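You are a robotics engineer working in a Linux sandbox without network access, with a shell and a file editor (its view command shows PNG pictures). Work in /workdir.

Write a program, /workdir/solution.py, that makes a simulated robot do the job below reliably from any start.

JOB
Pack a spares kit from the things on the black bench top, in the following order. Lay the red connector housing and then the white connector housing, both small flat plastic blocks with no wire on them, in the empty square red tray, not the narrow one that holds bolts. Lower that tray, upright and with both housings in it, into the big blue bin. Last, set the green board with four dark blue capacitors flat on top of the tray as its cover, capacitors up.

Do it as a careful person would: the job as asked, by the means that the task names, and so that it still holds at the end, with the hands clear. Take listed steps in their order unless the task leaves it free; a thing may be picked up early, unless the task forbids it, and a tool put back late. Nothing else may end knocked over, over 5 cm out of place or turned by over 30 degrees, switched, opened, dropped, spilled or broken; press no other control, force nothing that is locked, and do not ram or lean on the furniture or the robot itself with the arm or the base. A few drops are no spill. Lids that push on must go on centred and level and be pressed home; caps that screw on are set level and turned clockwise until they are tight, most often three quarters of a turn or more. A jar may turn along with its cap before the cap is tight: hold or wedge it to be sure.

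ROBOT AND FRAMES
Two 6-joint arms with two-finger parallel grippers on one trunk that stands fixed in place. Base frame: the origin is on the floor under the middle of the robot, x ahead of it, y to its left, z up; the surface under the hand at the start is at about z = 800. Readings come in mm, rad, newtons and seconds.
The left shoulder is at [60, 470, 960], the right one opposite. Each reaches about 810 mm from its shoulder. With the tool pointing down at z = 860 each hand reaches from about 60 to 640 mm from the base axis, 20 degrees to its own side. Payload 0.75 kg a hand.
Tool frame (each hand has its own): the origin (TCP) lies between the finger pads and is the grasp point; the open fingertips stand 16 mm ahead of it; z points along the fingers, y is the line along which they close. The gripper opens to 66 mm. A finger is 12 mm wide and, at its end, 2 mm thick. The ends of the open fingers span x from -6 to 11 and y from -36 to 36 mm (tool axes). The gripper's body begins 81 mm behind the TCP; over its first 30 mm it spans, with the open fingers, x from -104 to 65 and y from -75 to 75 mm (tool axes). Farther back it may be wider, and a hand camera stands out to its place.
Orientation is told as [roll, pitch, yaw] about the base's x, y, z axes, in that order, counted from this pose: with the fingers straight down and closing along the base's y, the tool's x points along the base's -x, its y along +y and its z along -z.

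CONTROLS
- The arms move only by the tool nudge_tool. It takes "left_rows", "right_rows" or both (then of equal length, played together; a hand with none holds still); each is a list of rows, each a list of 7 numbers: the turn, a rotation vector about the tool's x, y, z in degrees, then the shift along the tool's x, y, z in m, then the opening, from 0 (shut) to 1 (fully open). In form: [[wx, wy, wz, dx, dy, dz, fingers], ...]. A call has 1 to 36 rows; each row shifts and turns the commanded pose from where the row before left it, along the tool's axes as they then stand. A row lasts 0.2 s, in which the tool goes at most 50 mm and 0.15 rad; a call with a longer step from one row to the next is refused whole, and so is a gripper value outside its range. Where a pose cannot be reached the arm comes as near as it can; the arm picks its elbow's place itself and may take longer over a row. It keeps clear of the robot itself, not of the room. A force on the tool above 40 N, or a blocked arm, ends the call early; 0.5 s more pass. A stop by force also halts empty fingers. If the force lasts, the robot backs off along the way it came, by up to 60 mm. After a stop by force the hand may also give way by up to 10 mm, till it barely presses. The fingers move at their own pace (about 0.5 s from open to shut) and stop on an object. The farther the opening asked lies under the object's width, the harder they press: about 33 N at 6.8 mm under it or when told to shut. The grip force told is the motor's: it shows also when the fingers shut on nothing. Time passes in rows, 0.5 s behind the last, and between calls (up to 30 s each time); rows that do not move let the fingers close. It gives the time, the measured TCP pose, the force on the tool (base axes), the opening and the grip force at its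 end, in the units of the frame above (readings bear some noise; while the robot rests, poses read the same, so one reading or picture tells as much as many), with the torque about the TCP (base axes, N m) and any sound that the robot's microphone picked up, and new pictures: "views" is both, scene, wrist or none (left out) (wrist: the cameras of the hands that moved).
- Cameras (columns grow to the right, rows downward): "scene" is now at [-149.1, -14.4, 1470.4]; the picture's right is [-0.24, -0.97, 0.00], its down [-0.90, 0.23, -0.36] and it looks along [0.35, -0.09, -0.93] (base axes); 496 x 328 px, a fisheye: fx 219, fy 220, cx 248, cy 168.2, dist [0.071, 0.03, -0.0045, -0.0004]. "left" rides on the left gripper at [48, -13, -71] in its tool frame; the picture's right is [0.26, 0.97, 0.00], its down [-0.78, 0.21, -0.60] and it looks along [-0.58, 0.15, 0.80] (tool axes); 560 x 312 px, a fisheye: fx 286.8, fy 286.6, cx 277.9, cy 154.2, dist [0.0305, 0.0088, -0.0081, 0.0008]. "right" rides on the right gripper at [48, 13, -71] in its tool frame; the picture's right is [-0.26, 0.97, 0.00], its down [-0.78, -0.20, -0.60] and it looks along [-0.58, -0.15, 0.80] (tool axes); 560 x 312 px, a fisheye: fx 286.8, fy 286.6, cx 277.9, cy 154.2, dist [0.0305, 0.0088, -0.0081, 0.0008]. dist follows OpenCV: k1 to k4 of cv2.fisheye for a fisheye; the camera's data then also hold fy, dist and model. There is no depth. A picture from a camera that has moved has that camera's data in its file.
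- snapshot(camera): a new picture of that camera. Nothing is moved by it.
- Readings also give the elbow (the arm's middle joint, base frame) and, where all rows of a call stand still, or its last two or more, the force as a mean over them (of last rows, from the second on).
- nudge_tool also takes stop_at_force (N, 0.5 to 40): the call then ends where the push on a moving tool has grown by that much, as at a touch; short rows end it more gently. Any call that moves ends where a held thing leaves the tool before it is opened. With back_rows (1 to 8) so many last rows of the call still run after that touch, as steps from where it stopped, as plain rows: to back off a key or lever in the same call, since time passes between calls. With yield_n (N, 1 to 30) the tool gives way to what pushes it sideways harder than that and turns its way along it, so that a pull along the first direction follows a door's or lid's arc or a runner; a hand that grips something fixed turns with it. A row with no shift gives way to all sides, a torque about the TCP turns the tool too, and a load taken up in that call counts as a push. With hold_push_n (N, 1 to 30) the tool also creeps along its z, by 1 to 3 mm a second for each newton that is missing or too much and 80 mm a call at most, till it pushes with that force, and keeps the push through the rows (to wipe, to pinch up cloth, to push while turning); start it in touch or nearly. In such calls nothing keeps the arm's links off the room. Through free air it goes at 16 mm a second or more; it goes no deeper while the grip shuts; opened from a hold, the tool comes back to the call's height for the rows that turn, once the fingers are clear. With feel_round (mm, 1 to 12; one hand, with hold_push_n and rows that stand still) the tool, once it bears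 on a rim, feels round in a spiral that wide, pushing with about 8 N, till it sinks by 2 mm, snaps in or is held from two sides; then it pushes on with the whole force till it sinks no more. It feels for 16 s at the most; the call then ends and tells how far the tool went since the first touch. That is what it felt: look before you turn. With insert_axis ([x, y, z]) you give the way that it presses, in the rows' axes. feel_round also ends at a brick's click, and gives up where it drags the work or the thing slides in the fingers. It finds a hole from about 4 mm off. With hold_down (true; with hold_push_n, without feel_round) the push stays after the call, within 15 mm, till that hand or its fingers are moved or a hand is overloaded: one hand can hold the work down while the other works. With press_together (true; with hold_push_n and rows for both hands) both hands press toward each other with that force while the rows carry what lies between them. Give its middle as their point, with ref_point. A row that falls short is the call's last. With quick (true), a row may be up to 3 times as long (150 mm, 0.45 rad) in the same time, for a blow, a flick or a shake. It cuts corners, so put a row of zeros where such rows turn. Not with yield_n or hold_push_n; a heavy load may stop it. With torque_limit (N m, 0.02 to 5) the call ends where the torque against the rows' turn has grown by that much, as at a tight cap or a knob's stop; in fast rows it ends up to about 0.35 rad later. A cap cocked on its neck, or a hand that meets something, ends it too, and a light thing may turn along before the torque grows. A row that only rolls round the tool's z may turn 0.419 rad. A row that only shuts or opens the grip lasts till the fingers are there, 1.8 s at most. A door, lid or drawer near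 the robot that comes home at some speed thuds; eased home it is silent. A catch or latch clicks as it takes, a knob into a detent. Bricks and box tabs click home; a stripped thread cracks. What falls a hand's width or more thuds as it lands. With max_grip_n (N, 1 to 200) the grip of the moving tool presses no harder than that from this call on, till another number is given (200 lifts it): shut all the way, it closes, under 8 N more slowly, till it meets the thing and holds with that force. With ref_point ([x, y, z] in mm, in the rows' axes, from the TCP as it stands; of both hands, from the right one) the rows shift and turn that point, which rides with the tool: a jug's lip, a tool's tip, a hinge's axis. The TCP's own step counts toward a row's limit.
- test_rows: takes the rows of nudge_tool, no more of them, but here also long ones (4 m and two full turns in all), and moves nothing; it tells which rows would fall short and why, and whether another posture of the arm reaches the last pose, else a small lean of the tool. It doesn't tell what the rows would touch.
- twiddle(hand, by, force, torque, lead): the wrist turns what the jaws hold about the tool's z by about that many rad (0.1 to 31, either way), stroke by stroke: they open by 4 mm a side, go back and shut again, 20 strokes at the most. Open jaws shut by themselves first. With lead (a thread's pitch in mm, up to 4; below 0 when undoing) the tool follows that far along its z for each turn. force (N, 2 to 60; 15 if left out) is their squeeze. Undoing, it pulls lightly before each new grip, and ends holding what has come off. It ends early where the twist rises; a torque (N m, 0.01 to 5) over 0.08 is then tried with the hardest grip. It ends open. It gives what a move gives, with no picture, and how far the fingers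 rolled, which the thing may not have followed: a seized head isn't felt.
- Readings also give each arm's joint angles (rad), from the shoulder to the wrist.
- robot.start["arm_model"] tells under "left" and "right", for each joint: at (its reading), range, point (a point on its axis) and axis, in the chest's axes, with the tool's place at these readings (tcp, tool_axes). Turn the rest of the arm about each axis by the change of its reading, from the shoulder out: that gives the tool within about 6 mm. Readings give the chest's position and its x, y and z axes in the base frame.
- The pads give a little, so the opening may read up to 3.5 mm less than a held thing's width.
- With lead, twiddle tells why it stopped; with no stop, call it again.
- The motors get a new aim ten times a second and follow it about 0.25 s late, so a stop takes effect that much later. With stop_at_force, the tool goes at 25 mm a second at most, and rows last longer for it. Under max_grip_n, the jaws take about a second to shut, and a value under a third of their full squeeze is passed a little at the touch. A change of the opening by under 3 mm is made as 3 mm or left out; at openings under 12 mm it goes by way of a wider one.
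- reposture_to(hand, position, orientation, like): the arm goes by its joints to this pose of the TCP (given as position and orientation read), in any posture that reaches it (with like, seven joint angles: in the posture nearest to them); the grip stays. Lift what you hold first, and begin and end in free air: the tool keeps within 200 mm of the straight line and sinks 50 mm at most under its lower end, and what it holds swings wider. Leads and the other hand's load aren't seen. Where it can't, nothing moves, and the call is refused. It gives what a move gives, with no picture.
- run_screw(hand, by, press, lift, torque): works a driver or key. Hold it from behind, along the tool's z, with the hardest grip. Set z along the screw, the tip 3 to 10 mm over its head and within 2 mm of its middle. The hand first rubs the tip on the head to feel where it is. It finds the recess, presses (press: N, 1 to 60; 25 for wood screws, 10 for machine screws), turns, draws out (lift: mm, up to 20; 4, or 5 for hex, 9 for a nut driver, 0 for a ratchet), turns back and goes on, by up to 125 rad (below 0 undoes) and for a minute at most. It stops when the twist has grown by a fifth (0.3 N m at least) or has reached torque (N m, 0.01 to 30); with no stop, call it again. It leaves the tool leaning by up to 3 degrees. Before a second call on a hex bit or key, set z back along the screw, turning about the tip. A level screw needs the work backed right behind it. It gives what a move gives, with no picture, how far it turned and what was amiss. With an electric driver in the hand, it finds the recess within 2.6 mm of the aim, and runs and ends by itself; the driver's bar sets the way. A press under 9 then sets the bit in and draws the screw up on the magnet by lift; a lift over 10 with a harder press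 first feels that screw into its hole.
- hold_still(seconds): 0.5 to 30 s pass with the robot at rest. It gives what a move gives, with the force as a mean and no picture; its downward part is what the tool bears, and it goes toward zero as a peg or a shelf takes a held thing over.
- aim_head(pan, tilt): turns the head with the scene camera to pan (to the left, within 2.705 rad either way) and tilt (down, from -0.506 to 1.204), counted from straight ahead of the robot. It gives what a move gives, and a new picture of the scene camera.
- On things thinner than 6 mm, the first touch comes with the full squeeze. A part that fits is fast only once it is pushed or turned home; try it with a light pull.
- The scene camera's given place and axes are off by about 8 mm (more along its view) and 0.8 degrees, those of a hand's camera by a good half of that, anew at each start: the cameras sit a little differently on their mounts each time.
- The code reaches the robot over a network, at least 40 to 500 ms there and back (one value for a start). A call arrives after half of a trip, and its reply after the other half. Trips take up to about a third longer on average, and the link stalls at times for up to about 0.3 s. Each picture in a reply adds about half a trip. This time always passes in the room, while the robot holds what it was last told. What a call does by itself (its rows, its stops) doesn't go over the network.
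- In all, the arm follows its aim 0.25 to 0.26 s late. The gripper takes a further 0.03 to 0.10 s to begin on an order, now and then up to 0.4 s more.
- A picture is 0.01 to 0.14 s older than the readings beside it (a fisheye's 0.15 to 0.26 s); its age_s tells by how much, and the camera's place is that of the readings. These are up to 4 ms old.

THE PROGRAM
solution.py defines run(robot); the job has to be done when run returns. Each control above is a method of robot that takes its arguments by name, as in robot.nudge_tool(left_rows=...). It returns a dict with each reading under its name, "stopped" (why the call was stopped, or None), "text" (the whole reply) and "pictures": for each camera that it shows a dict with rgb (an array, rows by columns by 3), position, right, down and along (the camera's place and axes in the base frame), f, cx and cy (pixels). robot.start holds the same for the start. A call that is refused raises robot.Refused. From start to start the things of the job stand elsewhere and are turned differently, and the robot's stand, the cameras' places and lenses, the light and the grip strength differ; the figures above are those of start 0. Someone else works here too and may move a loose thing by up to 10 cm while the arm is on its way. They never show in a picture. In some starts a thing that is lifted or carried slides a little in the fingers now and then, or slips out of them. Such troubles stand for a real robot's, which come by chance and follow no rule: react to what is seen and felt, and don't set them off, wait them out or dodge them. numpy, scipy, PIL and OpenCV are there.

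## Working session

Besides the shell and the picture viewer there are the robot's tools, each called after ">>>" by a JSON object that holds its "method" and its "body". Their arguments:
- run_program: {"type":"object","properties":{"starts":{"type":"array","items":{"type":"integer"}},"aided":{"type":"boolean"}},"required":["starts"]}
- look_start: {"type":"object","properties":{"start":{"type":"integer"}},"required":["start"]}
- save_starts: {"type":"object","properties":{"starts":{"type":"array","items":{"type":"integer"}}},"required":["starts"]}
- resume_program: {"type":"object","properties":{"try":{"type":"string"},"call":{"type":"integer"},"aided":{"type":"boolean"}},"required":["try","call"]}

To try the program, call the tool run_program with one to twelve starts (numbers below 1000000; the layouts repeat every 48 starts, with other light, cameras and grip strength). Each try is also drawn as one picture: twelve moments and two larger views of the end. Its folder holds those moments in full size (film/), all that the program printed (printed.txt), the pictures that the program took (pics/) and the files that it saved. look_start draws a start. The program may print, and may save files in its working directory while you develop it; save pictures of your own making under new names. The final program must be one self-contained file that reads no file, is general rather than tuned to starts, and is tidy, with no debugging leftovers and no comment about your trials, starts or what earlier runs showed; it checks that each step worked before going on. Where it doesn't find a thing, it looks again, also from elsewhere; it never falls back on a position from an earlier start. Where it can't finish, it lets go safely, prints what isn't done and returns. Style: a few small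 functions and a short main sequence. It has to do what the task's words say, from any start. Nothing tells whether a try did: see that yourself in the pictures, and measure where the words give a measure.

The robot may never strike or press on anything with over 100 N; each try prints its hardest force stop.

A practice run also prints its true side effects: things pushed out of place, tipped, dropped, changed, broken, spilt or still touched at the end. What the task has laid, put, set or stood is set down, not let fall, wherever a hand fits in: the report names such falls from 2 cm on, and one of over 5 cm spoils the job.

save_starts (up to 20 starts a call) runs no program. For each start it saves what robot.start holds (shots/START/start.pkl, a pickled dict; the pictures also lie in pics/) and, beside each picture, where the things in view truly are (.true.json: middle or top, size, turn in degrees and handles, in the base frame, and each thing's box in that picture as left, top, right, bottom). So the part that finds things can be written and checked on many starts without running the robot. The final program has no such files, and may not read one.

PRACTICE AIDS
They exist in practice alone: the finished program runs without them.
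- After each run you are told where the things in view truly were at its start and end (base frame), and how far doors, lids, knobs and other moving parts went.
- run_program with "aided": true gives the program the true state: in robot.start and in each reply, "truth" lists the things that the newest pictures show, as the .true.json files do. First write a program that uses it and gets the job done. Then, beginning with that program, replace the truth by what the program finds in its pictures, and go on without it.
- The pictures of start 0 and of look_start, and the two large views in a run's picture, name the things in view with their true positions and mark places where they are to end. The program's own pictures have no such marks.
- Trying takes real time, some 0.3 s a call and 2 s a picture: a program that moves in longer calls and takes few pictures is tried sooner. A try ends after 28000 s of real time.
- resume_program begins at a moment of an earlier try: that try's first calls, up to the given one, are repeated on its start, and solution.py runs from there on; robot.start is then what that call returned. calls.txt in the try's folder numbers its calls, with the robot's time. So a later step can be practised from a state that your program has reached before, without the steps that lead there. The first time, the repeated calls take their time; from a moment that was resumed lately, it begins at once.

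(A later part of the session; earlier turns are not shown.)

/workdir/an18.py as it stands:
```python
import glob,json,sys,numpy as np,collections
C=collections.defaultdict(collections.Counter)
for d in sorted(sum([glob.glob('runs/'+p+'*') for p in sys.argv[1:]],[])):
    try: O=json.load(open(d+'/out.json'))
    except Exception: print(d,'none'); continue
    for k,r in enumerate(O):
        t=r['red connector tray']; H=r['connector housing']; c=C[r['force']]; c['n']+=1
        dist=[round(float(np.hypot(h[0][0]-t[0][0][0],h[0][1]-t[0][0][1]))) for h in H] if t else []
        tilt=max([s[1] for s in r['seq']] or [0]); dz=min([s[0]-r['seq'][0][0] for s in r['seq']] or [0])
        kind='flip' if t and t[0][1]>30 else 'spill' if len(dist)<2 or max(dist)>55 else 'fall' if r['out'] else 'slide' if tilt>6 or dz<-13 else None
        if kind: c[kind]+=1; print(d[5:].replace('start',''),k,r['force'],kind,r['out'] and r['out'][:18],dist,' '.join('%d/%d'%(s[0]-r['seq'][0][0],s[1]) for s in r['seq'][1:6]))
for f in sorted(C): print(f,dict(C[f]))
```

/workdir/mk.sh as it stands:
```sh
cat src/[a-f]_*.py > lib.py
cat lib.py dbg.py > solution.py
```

>>> {"method": "run_program", "body": {"starts": [22,29,48,50,65,78,11,54], "aided": true}}

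```text
start 22: the program ran to its end; ended at 705 s after 413 calls; force stops 0; side effects: none; picture: runs/024_start22/film.png
truly, at the start (base frame, mm): connector housing middle [333.0, 128.0, 804.0], turned 142.0 degrees; red connector tray top [429.0, 86.0, 803.0], turned -92.0 degrees; connector housing middle [332.0, -2.0, 804.0], turned 134.0 degrees; red connector tray middle [429.0, 86.0, 811.0], turned -92.0 degrees; blue rework bin middle [347.0, -348.0, 840.0], turned 135.0 degrees; capacitor board middle [394.0, 282.0, 825.0], turned -164.0 degrees; brass nut middle [540.0, 280.0, 807.0], turned -80.0 degrees; hex bolt middle [545.0, 295.0, 808.0], turned -109.0 degrees; hex bolt middle [560.0, 275.0, 808.0], turned -74.0 degrees; red bolt tray middle [569.0, 288.0, 811.0], turned -91.0 degrees; brass nut middle [569.0, 303.0, 807.0], turned 172.0 degrees; hex bolt middle [580.0, 296.0, 808.0], turned 155.0 degrees; hex bolt middle [595.0, 285.0, 808.0], turned 149.0 degrees; driver bit middle [694.0, -114.0, 818.0], slid to 0.0 (shut 0.0, open 3.0)
truly, at the end (base frame, mm): connector housing middle [687.0, 67.0, 804.0], turned -145.0 degrees; red connector tray top [434.0, 68.0, 803.0], turned -92.0 degrees; red connector tray middle [434.0, 68.0, 811.0], turned -92.0 degrees; blue rework bin middle [377.0, -276.0, 840.0], turned 136.0 degrees; capacitor board middle [394.0, 282.0, 825.0], turned -164.0 degrees; first spare panel lamp wire connector middle [260.0, -638.0, 1009.0], turned -117.0 degrees; brass nut middle [569.0, 303.0, 807.0], turned 172.0 degrees; red bolt tray middle [569.0, 288.0, 811.0], turned -91.0 degrees; hex bolt middle [580.0, 296.0, 808.0], turned 155.0 degrees; spare black air screwdriver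 middle [634.0, 426.0, 821.0], turned 0.0 degrees; first spare panel lamp twisted wires middle [257.0, -672.0, 1002.0]; first spare panel arc force wire connector middle [277.0, -685.0, 1054.0], turned -136.0 degrees; first spare panel arc force twisted wires middle [265.0, -700.0, 1018.0]; first spare panel current twisted wires middle [231.0, -716.0, 1015.0]; left pallet stop middle [709.0, 317.0, 800.0], turned to -0.0 degrees (shut 0.0, open 175.0); bare chassis fan rotor middle [434.0, -676.0, 923.0], turned to -0.0 degrees (shut 0.0, open 360.0)
truly, parts that move: driver bit slides from 0 (shut) to 3 (open) mm: 0 at the start, 0 to 0 on the way, 0 at the end; bare chassis fan rotor turns from 0 (shut) to 360 (open) degrees: -0 at the start, -0 to -0 on the way, -0 at the end; bare chassis breaker toggle turns from -25 (shut) to 25 (open) degrees: -25 at the start, -25 to -25 on the way, -25 at the end; left pallet stop turns from 0 (shut) to 175 (open) degrees: -0 at the start, -0 to -0 on the way, -0 at the end; right pallet stop turns from 0 (shut) to 175 (open) degrees: -0 at the start, -0 to -0 on the way, -0 at the end; driver direction switch turns from 0 (shut) to 90 (open) degrees: 0 at the start, 0 to 0 on the way, 0 at the end; coupler sleeve slides from 0 (shut) to 4 (open) mm: -0 at the start, -0 to -0 on the way, -0 at the end; current knob turns from -135 (shut) to 135 (open) degrees: 0 at the start, 0 to 0 on the way, 0 at the end

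start 29: the program ran to its end; ended at 1117 s after 643 calls; force stops 0; side effects: housing doesn't lie flat; picture: runs/024_start29/film.png
truly, at the start (base frame, mm): connector housing middle [376.0, 68.0, 804.0], turned 73.0 degrees; red connector tray top [420.0, -116.0, 803.0], turned 7.0 degrees; connector housing middle [312.0, -48.0, 804.0], turned -134.0 degrees; red connector tray middle [420.0, -116.0, 811.0], turned 7.0 degrees; blue rework bin middle [420.0, -396.0, 840.0], turned -12.0 degrees; capacitor board middle [256.0, 148.0, 825.0], turned 178.0 degrees; brass nut middle [540.0, 230.0, 807.0], turned -80.0 degrees; hex bolt middle [560.0, 225.0, 808.0], turned -74.0 degrees; hex bolt middle [545.0, 245.0, 808.0], turned -109.0 degrees; spade terminal middle [608.0, 162.0, 803.0], turned 134.0 degrees; red bolt tray middle [569.0, 238.0, 811.0], turned -91.0 degrees
truly, at the end (base frame, mm): connector housing middle [604.0, 255.0, 819.0], turned 96.0 degrees; red connector tray top [421.0, -13.0, 803.0], turned 52.0 degrees; connector housing middle [512.0, 235.0, 807.0], turned 86.0 degrees; red connector tray middle [421.0, -13.0, 811.0], turned 52.0 degrees; blue rework bin middle [420.0, -396.0, 840.0], turned -12.0 degrees; capacitor board middle [256.0, 148.0, 825.0], turned 178.0 degrees; sleeved lead connector middle [612.0, 90.0, 803.0], turned 162.0 degrees; driver bit middle [694.0, -164.0, 818.0], slid to 0.0 (shut 0.0, open 3.0); spade terminal middle [608.0, 162.0, 803.0], turned 134.0 degrees; brass nut middle [540.0, 230.0, 807.0], turned -80.0 degrees; sleeved lead middle [697.0, 69.0, 814.0]; hex bolt middle [560.0, 225.0, 808.0], turned -74.0 degrees; red lead middle [689.0, 96.0, 817.0]; hex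 bolt middle [545.0, 245.0, 809.0], turned -109.0 degrees; red bolt tray middle [569.0, 238.0, 811.0], turned -91.0 degrees; hex bolt middle [595.0, 235.0, 808.0], turned 149.0 degrees
truly, parts that move: bare chassis fan rotor turns from 0 (shut) to 360 (open) degrees: -0 at the start, -0 to -0 on the way, -0 at the end; bare chassis breaker toggle turns from -25 (shut) to 25 (open) degrees: -25 at the start, -25 to -25 on the way, -25 at the end; driver bit slides from 0 (shut) to 3 (open) mm: 0 at the start, 0 to 0 on the way, 0 at the end; current knob turns from -135 (shut) to 135 (open) degrees: 0 at the start, 0 to 0 on the way, 0 at the end; right pallet stop turns from 0 (shut) to 175 (open) degrees: -0 at the start, -0 to -0 on the way, -0 at the end; driver direction switch turns from 0 (shut) to 90 (open) degrees: 0 at the start, 0 to 0 on the way, 0 at the end; left pallet stop turns from 0 (shut) to 175 (open) degrees: -0 at the start, -0 to -0 on the way, -0 at the end; coupler sleeve slides from 0 (shut) to 4 (open) mm: -0 at the start, -0 to -0 on the way, -0 at the end

start 48: the program ran to its end; ended at 614 s after 335 calls; force stops 0; side effects: none; picture: runs/024_start48/film.png
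truly, at the start (base frame, mm): connector housing middle [283.0, 168.0, 804.0], turned 25.0 degrees; red connector tray top [508.0, -72.0, 803.0], turned 175.0 degrees; connector housing middle [302.0, 3.0, 804.0], turned 146.0 degrees; red connector tray middle [508.0, -72.0, 811.0], turned 175.0 degrees; blue rework bin middle [403.0, -374.0, 840.0], turned -88.0 degrees; capacitor board middle [432.0, 202.0, 825.0], turned 176.0 degrees
truly, at the end (base frame, mm): connector housing middle [565.0, 3.0, 807.0], turned -105.0 degrees; red connector tray top [444.0, -20.0, 803.0], turned 130.0 degrees; connector housing middle [520.0, 108.0, 807.0], turned -95.0 degrees; red connector tray middle [444.0, -20.0, 811.0], turned 130.0 degrees; blue rework bin middle [403.0, -374.0, 840.0], turned -88.0 degrees; capacitor board middle [432.0, 202.0, 825.0], turned 176.0 degrees; driver bit middle [744.0, -114.0, 818.0], slid to 0.0 (shut 0.0, open 3.0); screw dish middle [737.0, -36.0, 810.0], turned -90.0 degrees; sleeved lead connector middle [662.0, 139.0, 803.0], turned 162.0 degrees; brass nut middle [590.0, 280.0, 807.0], turned -80.0 degrees; hex bolt middle [595.0, 295.0, 808.0], turned -109.0 degrees; spade terminal middle [658.0, 212.0, 803.0], turned 134.0 degrees; sleeved lead middle [747.0, 119.0, 814.0]
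truly, parts that move: bare chassis fan rotor turns from 0 (shut) to 360 (open) degrees: -0 at the start, -0 to -0 on the way, -0 at the end; bare chassis breaker toggle turns from -25 (shut) to 25 (open) degrees: -25 at the start, -25 to -25 on the way, -25 at the end; driver bit slides from 0 (shut) to 3 (open) mm: 0 at the start, 0 to 0 on the way, 0 at the end; current knob turns from -135 (shut) to 135 (open) degrees: 0 at the start, 0 to 0 on the way, 0 at the end; right pallet stop turns from 0 (shut) to 175 (open) degrees: -0 at the start, -0 to -0 on the way, -0 at the end; driver direction switch turns from 0 (shut) to 90 (open) degrees: 0 at the start, 0 to 0 on the way, 0 at the end; coupler sleeve slides from 0 (shut) to 4 (open) mm: -0 at the start, -0 to -0 on the way, -0 at the end

start 50: the program ran to its end; ended at 829 s after 483 calls; force stops 0; side effects: none; picture: runs/024_start50/film.png
truly, at the start (base frame, mm): connector housing middle [274.0, 75.0, 804.0], turned 91.0 degrees; red connector tray top [452.0, 71.0, 803.0], turned 14.0 degrees; connector housing middle [217.0, 61.0, 804.0], turned -62.0 degrees; red connector tray middle [452.0, 71.0, 811.0], turned 14.0 degrees; blue rework bin middle [410.0, -335.0, 840.0], turned 79.0 degrees; capacitor board middle [380.0, 341.0, 825.0], turned 100.0 degrees; brass nut middle [540.0, 280.0, 807.0], turned -80.0 degrees; hex bolt middle [545.0, 295.0, 808.0], turned -109.0 degrees; hex bolt middle [560.0, 275.0, 808.0], turned -74.0 degrees; red bolt tray middle [569.0, 288.0, 811.0], turned -91.0 degrees; brass nut middle [569.0, 303.0, 807.0], turned 172.0 degrees; hex bolt middle [580.0, 296.0, 808.0], turned 155.0 degrees; sleeved lead connector middle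 [612.0, 139.0, 803.0], turned 162.0 degrees; hex bolt middle [595.0, 285.0, 808.0], turned 149.0 degrees; red lead middle [689.0, 146.0, 817.0]; driver bit middle [694.0, -114.0, 818.0], slid to 0.0 (shut 0.0, open 3.0)
truly, at the end (base frame, mm): connector housing middle [449.0, 78.0, 808.0], turned 132.0 degrees; red connector tray top [433.0, 59.0, 803.0], turned 11.0 degrees; connector housing middle [418.0, 54.0, 808.0], turned 159.0 degrees; red connector tray middle [433.0, 59.0, 811.0], turned 11.0 degrees; blue rework bin middle [410.0, -335.0, 840.0], turned 79.0 degrees; capacitor board middle [380.0, 341.0, 825.0], turned 100.0 degrees; first spare panel lamp wire connector middle [260.0, -638.0, 1009.0], turned -117.0 degrees; first spare panel lamp twisted wires middle [257.0, -672.0, 1002.0]; first spare panel arc force wire connector middle [277.0, -685.0, 1054.0], turned -136.0 degrees; brass nut middle [540.0, 280.0, 807.0], turned -80.0 degrees; hex bolt middle [560.0, 275.0, 808.0], turned -74.0 degrees; hex bolt middle [545.0, 295.0, 808.0], turned -109.0 degrees; spade terminal middle [608.0, 212.0, 803.0], turned 134.0 degrees; first spare panel arc force twisted wires middle [265.0, -700.0, 1018.0]; red bolt tray middle [569.0, 288.0, 811.0], turned -91.0 degrees; hex bolt middle [580.0, 296.0, 808.0], turned 155.0 degrees
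truly, parts that move: driver bit slides from 0 (shut) to 3 (open) mm: 0 at the start, 0 to 0 on the way, 0 at the end; bare chassis fan rotor turns from 0 (shut) to 360 (open) degrees: -0 at the start, -0 to -0 on the way, -0 at the end; bare chassis breaker toggle turns from -25 (shut) to 25 (open) degrees: -25 at the start, -25 to -25 on the way, -25 at the end; left pallet stop turns from 0 (shut) to 175 (open) degrees: -0 at the start, -0 to -0 on the way, -0 at the end

start 65: the program ran to its end; ended at 603 s after 330 calls; force stops 0; side effects: housing doesn't lie flat; picture: runs/024_start65/film.png
truly, at the start (base frame, mm): connector housing middle [348.0, 100.0, 804.0], turned 119.0 degrees; red connector tray top [511.0, 39.0, 803.0], turned -83.0 degrees; connector housing middle [413.0, 19.0, 804.0], turned 143.0 degrees; red connector tray middle [511.0, 39.0, 811.0], turned -83.0 degrees; blue rework bin middle [433.0, -371.0, 840.0], turned -93.0 degrees; capacitor board middle [391.0, 245.0, 825.0], turned -74.0 degrees; hex bolt middle [595.0, 245.0, 808.0], turned -109.0 degrees; hex bolt middle [610.0, 225.0, 808.0], turned -74.0 degrees
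truly, at the end (base frame, mm): red connector tray top [444.0, 41.0, 803.0], turned -38.0 degrees; red connector tray middle [444.0, 41.0, 811.0], turned -38.0 degrees; blue rework bin middle [433.0, -371.0, 840.0], turned -93.0 degrees; capacitor board middle [391.0, 245.0, 825.0], turned -74.0 degrees; spare black air screwdriver middle [684.0, 376.0, 821.0], turned 0.0 degrees; red bolt tray middle [619.0, 238.0, 811.0], turned -91.0 degrees; first spare panel lamp twisted wires middle [307.0, -722.0, 1002.0]; first spare panel arc force wire connector middle [327.0, -735.0, 1054.0], turned -136.0 degrees; first spare panel arc force twisted wires middle [315.0, -750.0, 1018.0]; first spare panel current twisted wires middle [281.0, -766.0, 1015.0]; pliers middle [588.0, 730.0, 808.0], turned 82.0 degrees; left pallet stop middle [759.0, 267.0, 800.0], turned to -0.0 degrees (shut 0.0, open 175.0); hand brush middle [310.0, 820.0, 839.0], turned -86.0 degrees; front panel middle [280.0, -762.0, 905.0], turned -90.0 degrees; first spare panel meter twisted wires middle [340.0, -810.0, 1044.0]; bare chassis fan rotor middle [484.0, -726.0, 923.0], turned to -0.0 degrees (shut 0.0, open 360.0)
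truly, parts that move: bare chassis fan rotor turns from 0 (shut) to 360 (open) degrees: -0 at the start, -0 to -0 on the way, -0 at the end; bare chassis breaker toggle turns from -25 (shut) to 25 (open) degrees: -25 at the start, -25 to -25 on the way, -25 at the end; driver bit slides from 0 (shut) to 3 (open) mm: 0 at the start, 0 to 0 on the way, 0 at the end; left pallet stop turns from 0 (shut) to 175 (open) degrees: -0 at the start, -0 to -0 on the way, -0 at the end; driver direction switch turns from 0 (shut) to 90 (open) degrees: 0 at the start, 0 to 0 on the way, 0 at the end; coupler sleeve slides from 0 (shut) to 4 (open) mm: -0 at the start, -0 to -0 on the way, -0 at the end; current knob turns from -135 (shut) to 135 (open) degrees: 0 at the start, 0 to 0 on the way, 0 at the end; right pallet stop turns from 0 (shut) to 175 (open) degrees: -0 at the start, -0 to -0 on the way, -0 at the end

start 78: the program ran to its end; ended at 565 s after 280 calls; force stops 0; side effects: none; picture: runs/024_start78/film.png
truly, at the start (base frame, mm): connector housing middle [332.0, -57.0, 804.0], turned -76.0 degrees; red connector tray top [513.0, -8.0, 803.0], turned -148.0 degrees; connector housing middle [265.0, 8.0, 804.0], turned -131.0 degrees; red connector tray middle [513.0, -8.0, 811.0], turned -148.0 degrees; blue rework bin middle [482.0, -244.0, 840.0], turned -93.0 degrees; capacitor board middle [441.0, 268.0, 825.0], turned 114.0 degrees
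truly, at the end (base frame, mm): red connector tray top [444.0, -8.0, 803.0], turned -148.0 degrees; red connector tray middle [444.0, -8.0, 811.0], turned -148.0 degrees; blue rework bin middle [482.0, -244.0, 840.0], turned -93.0 degrees; capacitor board middle [441.0, 268.0, 825.0], turned 114.0 degrees; hex bolt middle [595.0, 295.0, 808.0], turned -109.0 degrees; brass nut middle [590.0, 280.0, 807.0], turned -80.0 degrees; brass nut middle [619.0, 303.0, 807.0], turned 172.0 degrees; red bolt tray middle [619.0, 288.0, 811.0], turned -91.0 degrees; hex bolt middle [610.0, 275.0, 808.0], turned -74.0 degrees; hex bolt middle [630.0, 296.0, 808.0], turned 155.0 degrees; hex bolt middle [645.0, 285.0, 808.0], turned 149.0 degrees; spare black air screwdriver middle [684.0, 426.0, 821.0], turned 0.0 degrees; first spare panel current twisted wires middle [281.0, -716.0, 1015.0]; first spare panel current wire connector middle [277.0, -753.0, 1022.0], turned -109.0 degrees; front panel middle [280.0, -712.0, 905.0], turned -90.0 degrees; first spare panel meter twisted wires middle [340.0, -760.0, 1044.0]
truly, parts that move: bare chassis fan rotor turns from 0 (shut) to 360 (open) degrees: -0 at the start, -0 to -0 on the way, -0 at the end; bare chassis breaker toggle turns from -25 (shut) to 25 (open) degrees: -25 at the start, -25 to -25 on the way, -25 at the end; right pallet stop turns from 0 (shut) to 175 (open) degrees: -0 at the start, -0 to -0 on the way, -0 at the end; driver bit slides from 0 (shut) to 3 (open) mm: 0 at the start, 0 to 0 on the way, 0 at the end; current knob turns from -135 (shut) to 135 (open) degrees: 0 at the start, 0 to 0 on the way, 0 at the end; left pallet stop turns from 0 (shut) to 175 (open) degrees: -0 at the start, -0 to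 -0 on the way, -0 at the end; red air valve turns from 0 (shut) to 90 (open) degrees: -0 at the start, -0 to -0 on the way, -0 at the end; coupler sleeve slides from 0 (shut) to 4 (open) mm: -0 at the start, -0 to -0 on the way, -0 at the end

start 11: the program ran to its end; ended at 559 s after 275 calls; force stops 0; side effects: none; picture: runs/024_start11/film.png
truly, at the start (base frame, mm): connector housing middle [277.0, 137.0, 804.0], turned 0.0 degrees; red connector tray top [466.0, 97.0, 803.0], turned 115.0 degrees; connector housing middle [248.0, 102.0, 804.0], turned -114.0 degrees; red connector tray middle [466.0, 97.0, 811.0], turned 115.0 degrees; blue rework bin middle [419.0, -182.0, 840.0], turned 82.0 degrees; capacitor board middle [340.0, 279.0, 825.0], turned 53.0 degrees; brass nut middle [540.0, 280.0, 807.0], turned -80.0 degrees; hex bolt middle [545.0, 295.0, 808.0], turned -109.0 degrees; hex bolt middle [560.0, 275.0, 808.0], turned -74.0 degrees; red bolt tray middle [569.0, 288.0, 811.0], turned -91.0 degrees; brass nut middle [569.0, 303.0, 807.0], turned 172.0 degrees; hex bolt middle [580.0, 296.0, 808.0], turned 155.0 degrees; hex bolt middle [595.0, 285.0, 808.0], turned 149.0 degrees; sleeved lead connector middle [612.0, 139.0, 803.0], turned 162.0 degrees
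truly, at the end (base frame, mm): red connector tray top [449.0, 69.0, 803.0], turned 70.0 degrees; red connector tray middle [449.0, 69.0, 811.0], turned 70.0 degrees; blue rework bin middle [419.0, -182.0, 840.0], turned 82.0 degrees; capacitor board middle [340.0, 279.0, 825.0], turned 53.0 degrees; hex bolt middle [545.0, 295.0, 808.0], turned -109.0 degrees; brass nut middle [569.0, 303.0, 807.0], turned 172.0 degrees; first spare panel lamp wire connector middle [260.0, -638.0, 1009.0], turned -117.0 degrees; red bolt tray middle [569.0, 288.0, 811.0], turned -91.0 degrees; hex bolt middle [580.0, 296.0, 808.0], turned 155.0 degrees; spare black air screwdriver middle [634.0, 426.0, 821.0], turned 0.0 degrees; hex bolt middle [595.0, 285.0, 808.0], turned 149.0 degrees; first spare panel lamp twisted wires middle [257.0, -672.0, 1002.0]; first spare panel arc force wire connector middle [277.0, -685.0, 1054.0], turned -136.0 degrees; first spare panel arc force twisted wires middle [265.0, -700.0, 1018.0]; first spare panel current twisted wires middle [231.0, -716.0, 1015.0]; left pallet stop middle [709.0, 317.0, 800.0], turned to -0.0 degrees (shut 0.0, open 175.0)
truly, parts that move: left pallet stop turns from 0 (shut) to 175 (open) degrees: -0 at the start, -0 to -0 on the way, -0 at the end; driver bit slides from 0 (shut) to 3 (open) mm: 0 at the start, 0 to 0 on the way, 0 at the end; current knob turns from -135 (shut) to 135 (open) degrees: 0 at the start, 0 to 0 on the way, 0 at the end; right pallet stop turns from 0 (shut) to 175 (open) degrees: -0 at the start, -0 to -0 on the way, -0 at the end; bare chassis fan rotor turns from 0 (shut) to 360 (open) degrees: -0 at the start, -0 to -0 on the way, -0 at the end; bare chassis breaker toggle turns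 from -25 (shut) to 25 (open) degrees: -25 at the start, -25 to -25 on the way, -25 at the end; driver direction switch turns from 0 (shut) to 90 (open) degrees: 0 at the start, 0 to 0 on the way, 0 at the end; coupler sleeve slides from 0 (shut) to 4 (open) mm: -0 at the start, -0 to -0 on the way, -0 at the end

start 54: the program ran to its end; ended at 304 s after 194 calls; force stops 0; side effects: none; picture: runs/024_start54/film.png
truly, at the start (base frame, mm): connector housing middle [399.0, 54.0, 804.0], turned -99.0 degrees; red connector tray top [481.0, -62.0, 803.0], turned 39.0 degrees; connector housing middle [320.0, -121.0, 804.0], turned -87.0 degrees; red connector tray middle [481.0, -62.0, 811.0], turned 39.0 degrees; blue rework bin middle [381.0, -361.0, 840.0], turned -147.0 degrees; capacitor board middle [460.0, 340.0, 825.0], turned 63.0 degrees; first spare panel lamp wire connector middle [310.0, -638.0, 1009.0], turned -117.0 degrees
truly, at the end (base frame, mm): red connector tray top [446.0, -18.0, 812.0], turned 39.0 degrees; connector housing middle [441.0, -51.0, 807.0], turned 150.0 degrees; red connector tray middle [447.0, -16.0, 820.0], turned 39.0 degrees; blue rework bin middle [381.0, -361.0, 840.0], turned -147.0 degrees; capacitor board middle [460.0, 340.0, 825.0], turned 63.0 degrees; hex bolt middle [595.0, 295.0, 808.0], turned -109.0 degrees; brass nut middle [590.0, 280.0, 807.0], turned -80.0 degrees; brass nut middle [619.0, 303.0, 807.0], turned 172.0 degrees; red bolt tray middle [619.0, 288.0, 811.0], turned -91.0 degrees; hex bolt middle [610.0, 275.0, 808.0], turned -74.0 degrees; hex bolt middle [630.0, 296.0, 808.0], turned 155.0 degrees; hex bolt middle [645.0, 285.0, 808.0], turned 149.0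 degrees; first spare panel arc force wire connector middle [327.0, -685.0, 1054.0], turned -136.0 degrees; spare black air screwdriver middle [684.0, 426.0, 821.0], turned 0.0 degrees; first spare panel current twisted wires middle [281.0, -716.0, 1015.0]; spade terminal middle [658.0, 212.0, 803.0], turned 134.0 degrees
truly, parts that move: bare chassis fan rotor turns from 0 (shut) to 360 (open) degrees: -0 at the start, -0 to -0 on the way, -0 at the end; bare chassis breaker toggle turns from -25 (shut) to 25 (open) degrees: -25 at the start, -25 to -25 on the way, -25 at the end; driver bit slides from 0 (shut) to 3 (open) mm: 0 at the start, 0 to 0 on the way, 0 at the end; current knob turns from -135 (shut) to 135 (open) degrees: 0 at the start, 0 to 0 on the way, 0 at the end; right pallet stop turns from 0 (shut) to 175 (open) degrees: -0 at the start, -0 to -0 on the way, -0 at the end; driver direction switch turns from 0 (shut) to 90 (open) degrees: 0 at the start, 0 to 0 on the way, 0 at the end; left pallet stop turns from 0 (shut) to 175 (open) degrees: -0 at the start, -0 to -0 on the way, -0 at the end; coupler sleeve slides from 0 (shut) to 4 (open) mm: -0 at the start, -0 to -0 on the way, -0 at the end
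```

```bash
cd /workdir && python3 an18.py 024; sh mk.sh
```

```text
024_11 0 200.0 slide None [17, 15] -2/3 0/3 -2/1 -2/1 -2/1
024_11 1 12.0 slide None [17, 14] -3/2 -2/1 -1/1 -1/1 -1/0
024_11 2 12.0 fall : stopped in row 7 [34, 35] 
024_11 3 5.0 slide None [33, 33] -3/3 -2/2 -1/1 0/1 0/1
024_11 4 12.0 spill None [258, 214] -10/3 -9/2 -9/1 -7/1 -7/1
024_22 0 5.0 slide None [15, 15] -1/2 2/1 0/1 1/1 1/1
024_22 1 5.0 slide None [15, 15] -3/2 0/1 -1/1 -1/1 -1/1
024_22 2 200.0 slide None [15, 16] -2/2 -5/1 -6/1 -6/1 -6/1
024_22 3 5.0 slide None [16, 14] -3/3 0/1 -1/1 -1/1 -1/1
024_22 4 5.0 slide None [15, 15] -2/2 0/2 -1/1 -1/1 -2/1
024_22 5 200.0 slide None [14, 16] -1/2 0/1 -1/1 -1/1 0/1
024_22 6 200.0 slide None [15, 16] -2/2 0/2 -1/1 0/1 -1/1
024_22 7 5.0 slide None [14, 16] -1/2 1/1 -1/1 -2/0 -3/1
024_22 8 12.0 slide None [14, 17] -5/2 -3/1 -6/1 -6/1 -5/1
024_22 9 5.0 slide None [16, 16] -2/2 -3/2 -4/1 -4/1 -4/1
024_22 10 12.0 spill None [253, 181] -9/1 -7/0 -8/0 -7/1 -8/1
024_29 0 12.0 slide None [19, 17] -2/2 -2/1 -1/0 -1/0 -1/0
024_29 1 200.0 slide None [18, 17] -3/2 -5/1 -5/1 -4/0 -4/0
024_29 2 5.0 slide None [17, 18] -3/3 -8/3 -10/2 -9/1 -9/1
024_29 3 12.0 slide None [17, 18] -2/3 -5/2 -4/1 -3/0 -4/0
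024_29 4 5.0 slide None [17, 17] -3/3 -7/2 -5/1 -4/0 -5/0
024_29 5 5.0 slide None [18, 16] -3/3 -1/2 -1/1 0/0 0/0
024_29 6 12.0 slide None [17, 17] -2/3 -1/2 0/1 0/0 0/0
024_29 7 12.0 spill None [195, 225] -8/3 -7/2 -6/1 -5/1 -5/1
024_29 8 200.0 slide None [22, 16] -2/2 -2/2 0/0 1/0 1/0
024_29 9 200.0 slide None [20, 17] -3/2 -3/2 -2/0 -1/0 -2/0
024_29 10 5.0 slide None [20, 16] -2/3 -2/2 -1/1 -3/0 -3/0
024_29 11 5.0 slide None [20, 17] -3/2 -2/2 -1/1 0/0 0/0
024_29 12 200.0 spill None [325, 264] -6/2 -6/2 -12/1 -12/0 -11/0
024_48 0 200.0 spill None [123, 149] -18/18 -4/2 -11/1 -10/0 -10/0
024_50 0 12.0 slide None [18, 17] -2/3 -8/2 -11/1 -11/1 -11/1
024_50 1 200.0 fall : stopped in row 7 [22, 21] 
024_50 2 5.0 slide None [21, 21] -1/2 -2/2 -1/1 -1/1 0/1
024_50 3 200.0 slide None [22, 21] -2/2 -1/2 -2/1 -2/1 -3/0
024_50 4 200.0 slide None [22, 22] -7/2 -6/2 -5/0 -5/1 -4/1
024_50 5 5.0 slide None [23, 20] -2/3 -1/3 0/0 0/0 0/1
024_50 6 5.0 slide None [22, 20] -7/3 -6/2 -5/1 -5/1 -4/1
024_50 7 12.0 slide None [24, 18] -3/3 -1/2 -1/0 -1/0 -1/1
024_50 8 12.0 slide None [22, 18] -3/3 -2/2 -1/0 0/0 -1/0
024_50 9 12.0 slide None [23, 17] -3/3 -1/2 0/0 -1/0 -5/1
024_50 10 12.0 slide None [23, 18] -3/3 -1/2 -1/1 0/1 0/0
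024_50 11 12.0 slide None [25, 17] -3/3 -2/2 -5/1 -5/1 -5/1
024_50 12 5.0 slide None [24, 17] -2/3 -1/2 0/1 1/0 0/0
024_50 13 5.0 slide None [24, 17] -3/3 -1/2 0/0 0/0 0/0
024_50 14 5.0 slide None [25, 16] -3/2 -1/2 0/1 0/1 0/1
024_54 0 12.0 slide None [21, 19] -2/3 -2/2 -7/1 -7/1 -7/1
024_54 1 200.0 spill None [83, 36] -21/24 -7/1 -4/1 -3/1 -3/1
024_65 0 12.0 slide None [22, 13] -3/3 -2/2 -1/1 -1/1 -1/1
024_65 1 200.0 slide None [21, 12] -2/2 -2/2 -1/1 -1/1 0/1
024_65 2 200.0 slide None [20, 12] -1/2 -1/1 0/1 0/1 0/1
024_65 3 5.0 slide None [20, 12] -8/2 -17/5 -16/5 -15/4 -14/2
024_65 4 12.0 slide None [19, 11] -3/2 -1/1 0/1 0/1 -1/1
024_65 5 12.0 slide None [18, 13] -2/2 -2/1 -2/1 -1/1 -1/1
024_65 6 5.0 slide None [17, 14] -2/3 -1/1 -7/1 -6/1 -7/1
024_65 7 5.0 spill None [242, 95] -10/3 -9/2 -8/2 -8/1 -8/1
024_78 0 5.0 slide None [21, 19] -1/3 -2/2 -1/0 0/0 1/0
024_78 1 12.0 slide None [22, 18] -2/2 -3/1 0/0 -1/1 -1/0
024_78 2 5.0 slide None [22, 18] -2/3 -2/1 -2/0 -3/0 -2/0
024_78 3 5.0 spill None [] 
5.0 {'n': 24, 'slide': 22, 'spill': 2}
12.0 {'n': 20, 'slide': 16, 'fall': 1, 'spill': 3}
200.0 {'n': 15, 'slide': 11, 'spill': 3, 'fall': 1}
```

```bash
cd /workdir && wc -l src/*.py && cat src/f_job.py
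```

```text
  117 src/a_geom.py
  134 src/b_shapes.py
  195 src/c_vision.py
  202 src/d_arm.py
  181 src/e_bench.py
  201 src/f_job.py
 1030 total
# ---------------------------------------------------------------- planning

# effort: how awkward and tight the move is; goal: the pose in which the thing is set down.
Plan = namedtuple("Plan", "effort arm grasp goal")


def loaded_hand(shape, grasp):
    """Points of the hand, open for the release, and of the thing in it, in the tool's frame."""
    load = np.vstack([lattice(*block) for block in shape.blocks])
    return np.vstack([hand_points(grasp.release), apply(inv(grasp.pose), load)])


def effort(bench, arm, tool, points, leaving_out):
    strain = arm.strain(tool)
    room = bench.room(apply(tool, points), leaving_out) if strain < 1 else 0
    return 3 * strain ** 16 + 6 / room + arm.misgiving(tool) if room > 2 else np.inf


def best_goal(bench, arm, shape, grasp, goals):
    """The easiest of the goals for a thing held in this grasp, as (effort, goal). The less it turns, the better."""
    points, leaving_out = loaded_hand(shape, grasp), [shape] if shape in HOUSINGS else [shape, TRAY, *HOUSINGS]
    efforts = [effort(bench, arm, goal @ grasp.pose, points, leaving_out)
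               + 0.1 * abs(yaw_of(inv(bench.places[shape]) @ goal)) for goal in goals]
    return min(efforts), goals[np.argmin(efforts)]


def plan_move(bench, shape, place, goals):
    """The easiest way for either hand to take the thing from the place to one of the goals."""
    best = Plan(np.inf, None, None, None)
    for arm, grasp in itertools.product(bench.arms, shape.grasps):
        taking = grasp.cost + effort(bench, arm, place @ grasp.pose, hand_points(grasp.opening), [shape])
        if taking < best.effort:
            setting, goal = best_goal(bench, arm, shape, grasp, goals)
            best = min(best, Plan(taking + setting, arm, grasp, goal), key=lambda plan: plan.effort)
    return best


def plan_relay(bench, shape, goals):
    """The easiest move to a free spot between the arms from which one of the goals can be reached."""
    body = np.vstack([lattice(*block, step=20) for block in shape.blocks])
    spots = []
    for x, y, heading in itertools.product(range(20, 161, 20), range(-60, 141, 20), headings(8)):
        spot = shift(bench.front + x, y, BENCH) @ heading
        points = apply(spot, body)
        room = min(bench.room(points, [shape]), points[:, 0].min() - bench.front + 30)
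        way = max(norm((spot @ shape.grasps[0].pose)[:3, 3] - arm.shoulder) for arm in bench.arms)
        if room > 12:
            spots.append((way + 1500 / room, 50 / room, spot))
    plans = []
    for _, cost, spot in sorted(spots, key=lambda option: option[0])[:30]:
        first = plan_move(bench, shape, bench.places[shape], [spot])
        if first.arm:
            plans.append(first._replace(effort=cost + first.effort + plan_move(bench, shape, spot, goals).effort))
    return min(plans, key=lambda plan: plan.effort, default=Plan(np.inf, None, None, None))


def seats(bench, shape):
    step = STEPS[shape]
    support = bench.places[step.support]
    return [shift(*support[:3, 3]) @ turn(z=yaw_of(support)) @ seat for seat in step.seats]


# ---------------------------------------------------------------- handling

def holding(arm, grasp):
    return arm.opening == 0 and grasp.gaps[0] < arm.gap < grasp.gaps[1]


def pick(bench, arm, shape, grasp):
    """Hover over the thing until it is seen where expected, then come down and grip it."""
    bench.use(arm)
    arm.opening = grasp.opening
    for _ in range(3):
        expected = bench.places[shape]
        arm.travel(shift(z=grasp.hover) @ expected @ grasp.pose)
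        seen = bench.sight(arm, shape, expected)
        if seen is None or apart(seen, expected) > 26 or abs(yaw_of(inv(expected) @ seen)) > 0.3:
            raise Failed(f"the {shape.name} is not where it was")
        if apart(seen @ grasp.pose, expected @ grasp.pose) < 5:
            break
    if arm.lower(seen @ grasp.pose) > 6:
        raise Failed(f"the fingers met something above the {shape.name}")
    arm.grip(0, grasp.force)
    if not holding(arm, grasp):
        raise Failed(f"the fingers missed the {shape.name}")


def carry(bench, arm, shape, grasp, tool):
    """Take the held thing above this pose of the tool, no higher than what is on the way demands."""
    points = loaded_hand(shape, grasp)
    for top in (TRAY_HEIGHT, BOARD_HEIGHT, BIN_HEIGHT):
        height = BENCH + top + 12 + grasp.pose[2, 3]
        way = arm.route(arm.raised(arm.pose, height), arm.raised(tool, height), 0.4)
        if all(bench.room(apply(pose, points), [shape]) > 10 for pose in way):
            break
    arm.travel(arm.raised(tool, height + SAG), height + SAG)
    if not holding(arm, grasp):
        raise Failed(f"the {shape.name} slipped out of the fingers")


def best_seat(bench, arm, shape, grasp):
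    setting, goal = best_goal(bench, arm, shape, grasp, seats(bench, shape))
    if setting == np.inf:
        raise Failed(f"the {shape.name}'s place has gone out of reach")
    return goal


def approach(bench, arm, shape, grasp):
    """Carry the thing over the near rim of what it goes into, until that is seen where expected."""
    landmark = STEPS[shape].landmark
    for _ in range(3):
        tool, expected = best_seat(bench, arm, shape, grasp) @ grasp.pose, bench.places[landmark]
        back = 0.45 * landmark.size[0] * tool[:2, 0] / norm(tool[:2, 0])
        carry(bench, arm, shape, grasp, shift(*back, landmark.size[2]) @ tool)
        held = shape, arm.pose @ inv(grasp.pose)
        # Where hand and load hide the outline, the earlier, whole view stands if the colours agree with it.
        agreed = mismatch(arm.view(bench.screens(landmark, held)), landmark, expected) < 0.13
        seen = None if agreed and landmark is BIN else bench.sight(arm, landmark, expected, held=held)
        if agreed if seen is None else apart(seen, expected) < 15:
            return
    raise Failed(f"the {landmark.name} is not where it was")


def set_down(bench, arm, shape, grasp, goal, slack):
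    """Lower the held thing onto the goal, and let go if it comes to bear within the slack above it."""
    tool = goal @ grasp.pose
    carry(bench, arm, shape, grasp, tool)
    arm.go(shift(z=28) @ tool, pace=0.5)
    if arm.lower(shift(z=-1) @ tool) > slack:
        raise Failed(f"the {shape.name} does not come down")
    arm.grip(grasp.release)
    bench.settle(shape, goal)
    arm.lift(SAFE)


def put_back(bench, arm, shape, grasp):
    """After a mishap: set down what is still in the hand where it was taken, and open the fingers."""
    for _ in range(3):
        if holding(arm, grasp):
            with contextlib.suppress(Failed):
                arm.regain()
                set_down(bench, arm, shape, grasp, bench.places[shape], np.inf)
    arm.grip(max(arm.gap, grasp.release))


def advance(bench, shape):
    """Put the thing where its step wants it or, if no hand reaches both ends with ease, part of the way."""
    plan = direct = plan_move(bench, shape, bench.find(shape), seats(bench, shape))
    if direct.effort > 7:
        plan = min(direct, plan_relay(bench, shape, seats(bench, shape)), key=lambda option: option.effort)
    if plan.effort == np.inf and shape is BOARD:
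        return advance(bench, TRAY)  # it stands too near the bin's wall to be covered
    if plan.effort == np.inf:
        raise Failed(f"no hand can move the {shape.name}")
    _, arm, grasp, goal = plan
    try:
        pick(bench, arm, shape, grasp)
        if plan is direct:
            approach(bench, arm, shape, grasp)
            goal = best_seat(bench, arm, shape, grasp)
        set_down(bench, arm, shape, grasp, goal, 14)
    except (Failed, bench.robot.Refused):
        arm.setbacks += [arm.pose, goal @ grasp.pose]
        put_back(bench, arm, shape, grasp)
        raise


# ---------------------------------------------------------------- the job

def pending(bench):
    return [shape for shape in STEPS if not bench.seated(shape)]


def pack(bench):
    """Do the first step that is still open, look at what it did, and so on until none is left."""
    last = None
    for _ in range(18):
        try:
            for arm in bench.arms:
                arm.regain()
            bench.review(last) if last else bench.survey()
            if not pending(bench):
                return
            last = pending(bench)[0]
            advance(bench, last)
        except (Failed, bench.robot.Refused) as trouble:
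            print(f"Trying again: {trouble}.")


def run(robot):
    bench = Bench(robot, [Arm(robot, "left"), Arm(robot, "right")])
    try:
        pack(bench)
    except Lost as trouble:
        print(f"Giving up: {trouble}.")
    for arm in bench.arms:
        with contextlib.suppress(Failed, robot.Refused):
            arm.regain()
            arm.park()
    for shape in pending(bench):
        print(f"Not done: the {shape.name} is not in its place.")
```

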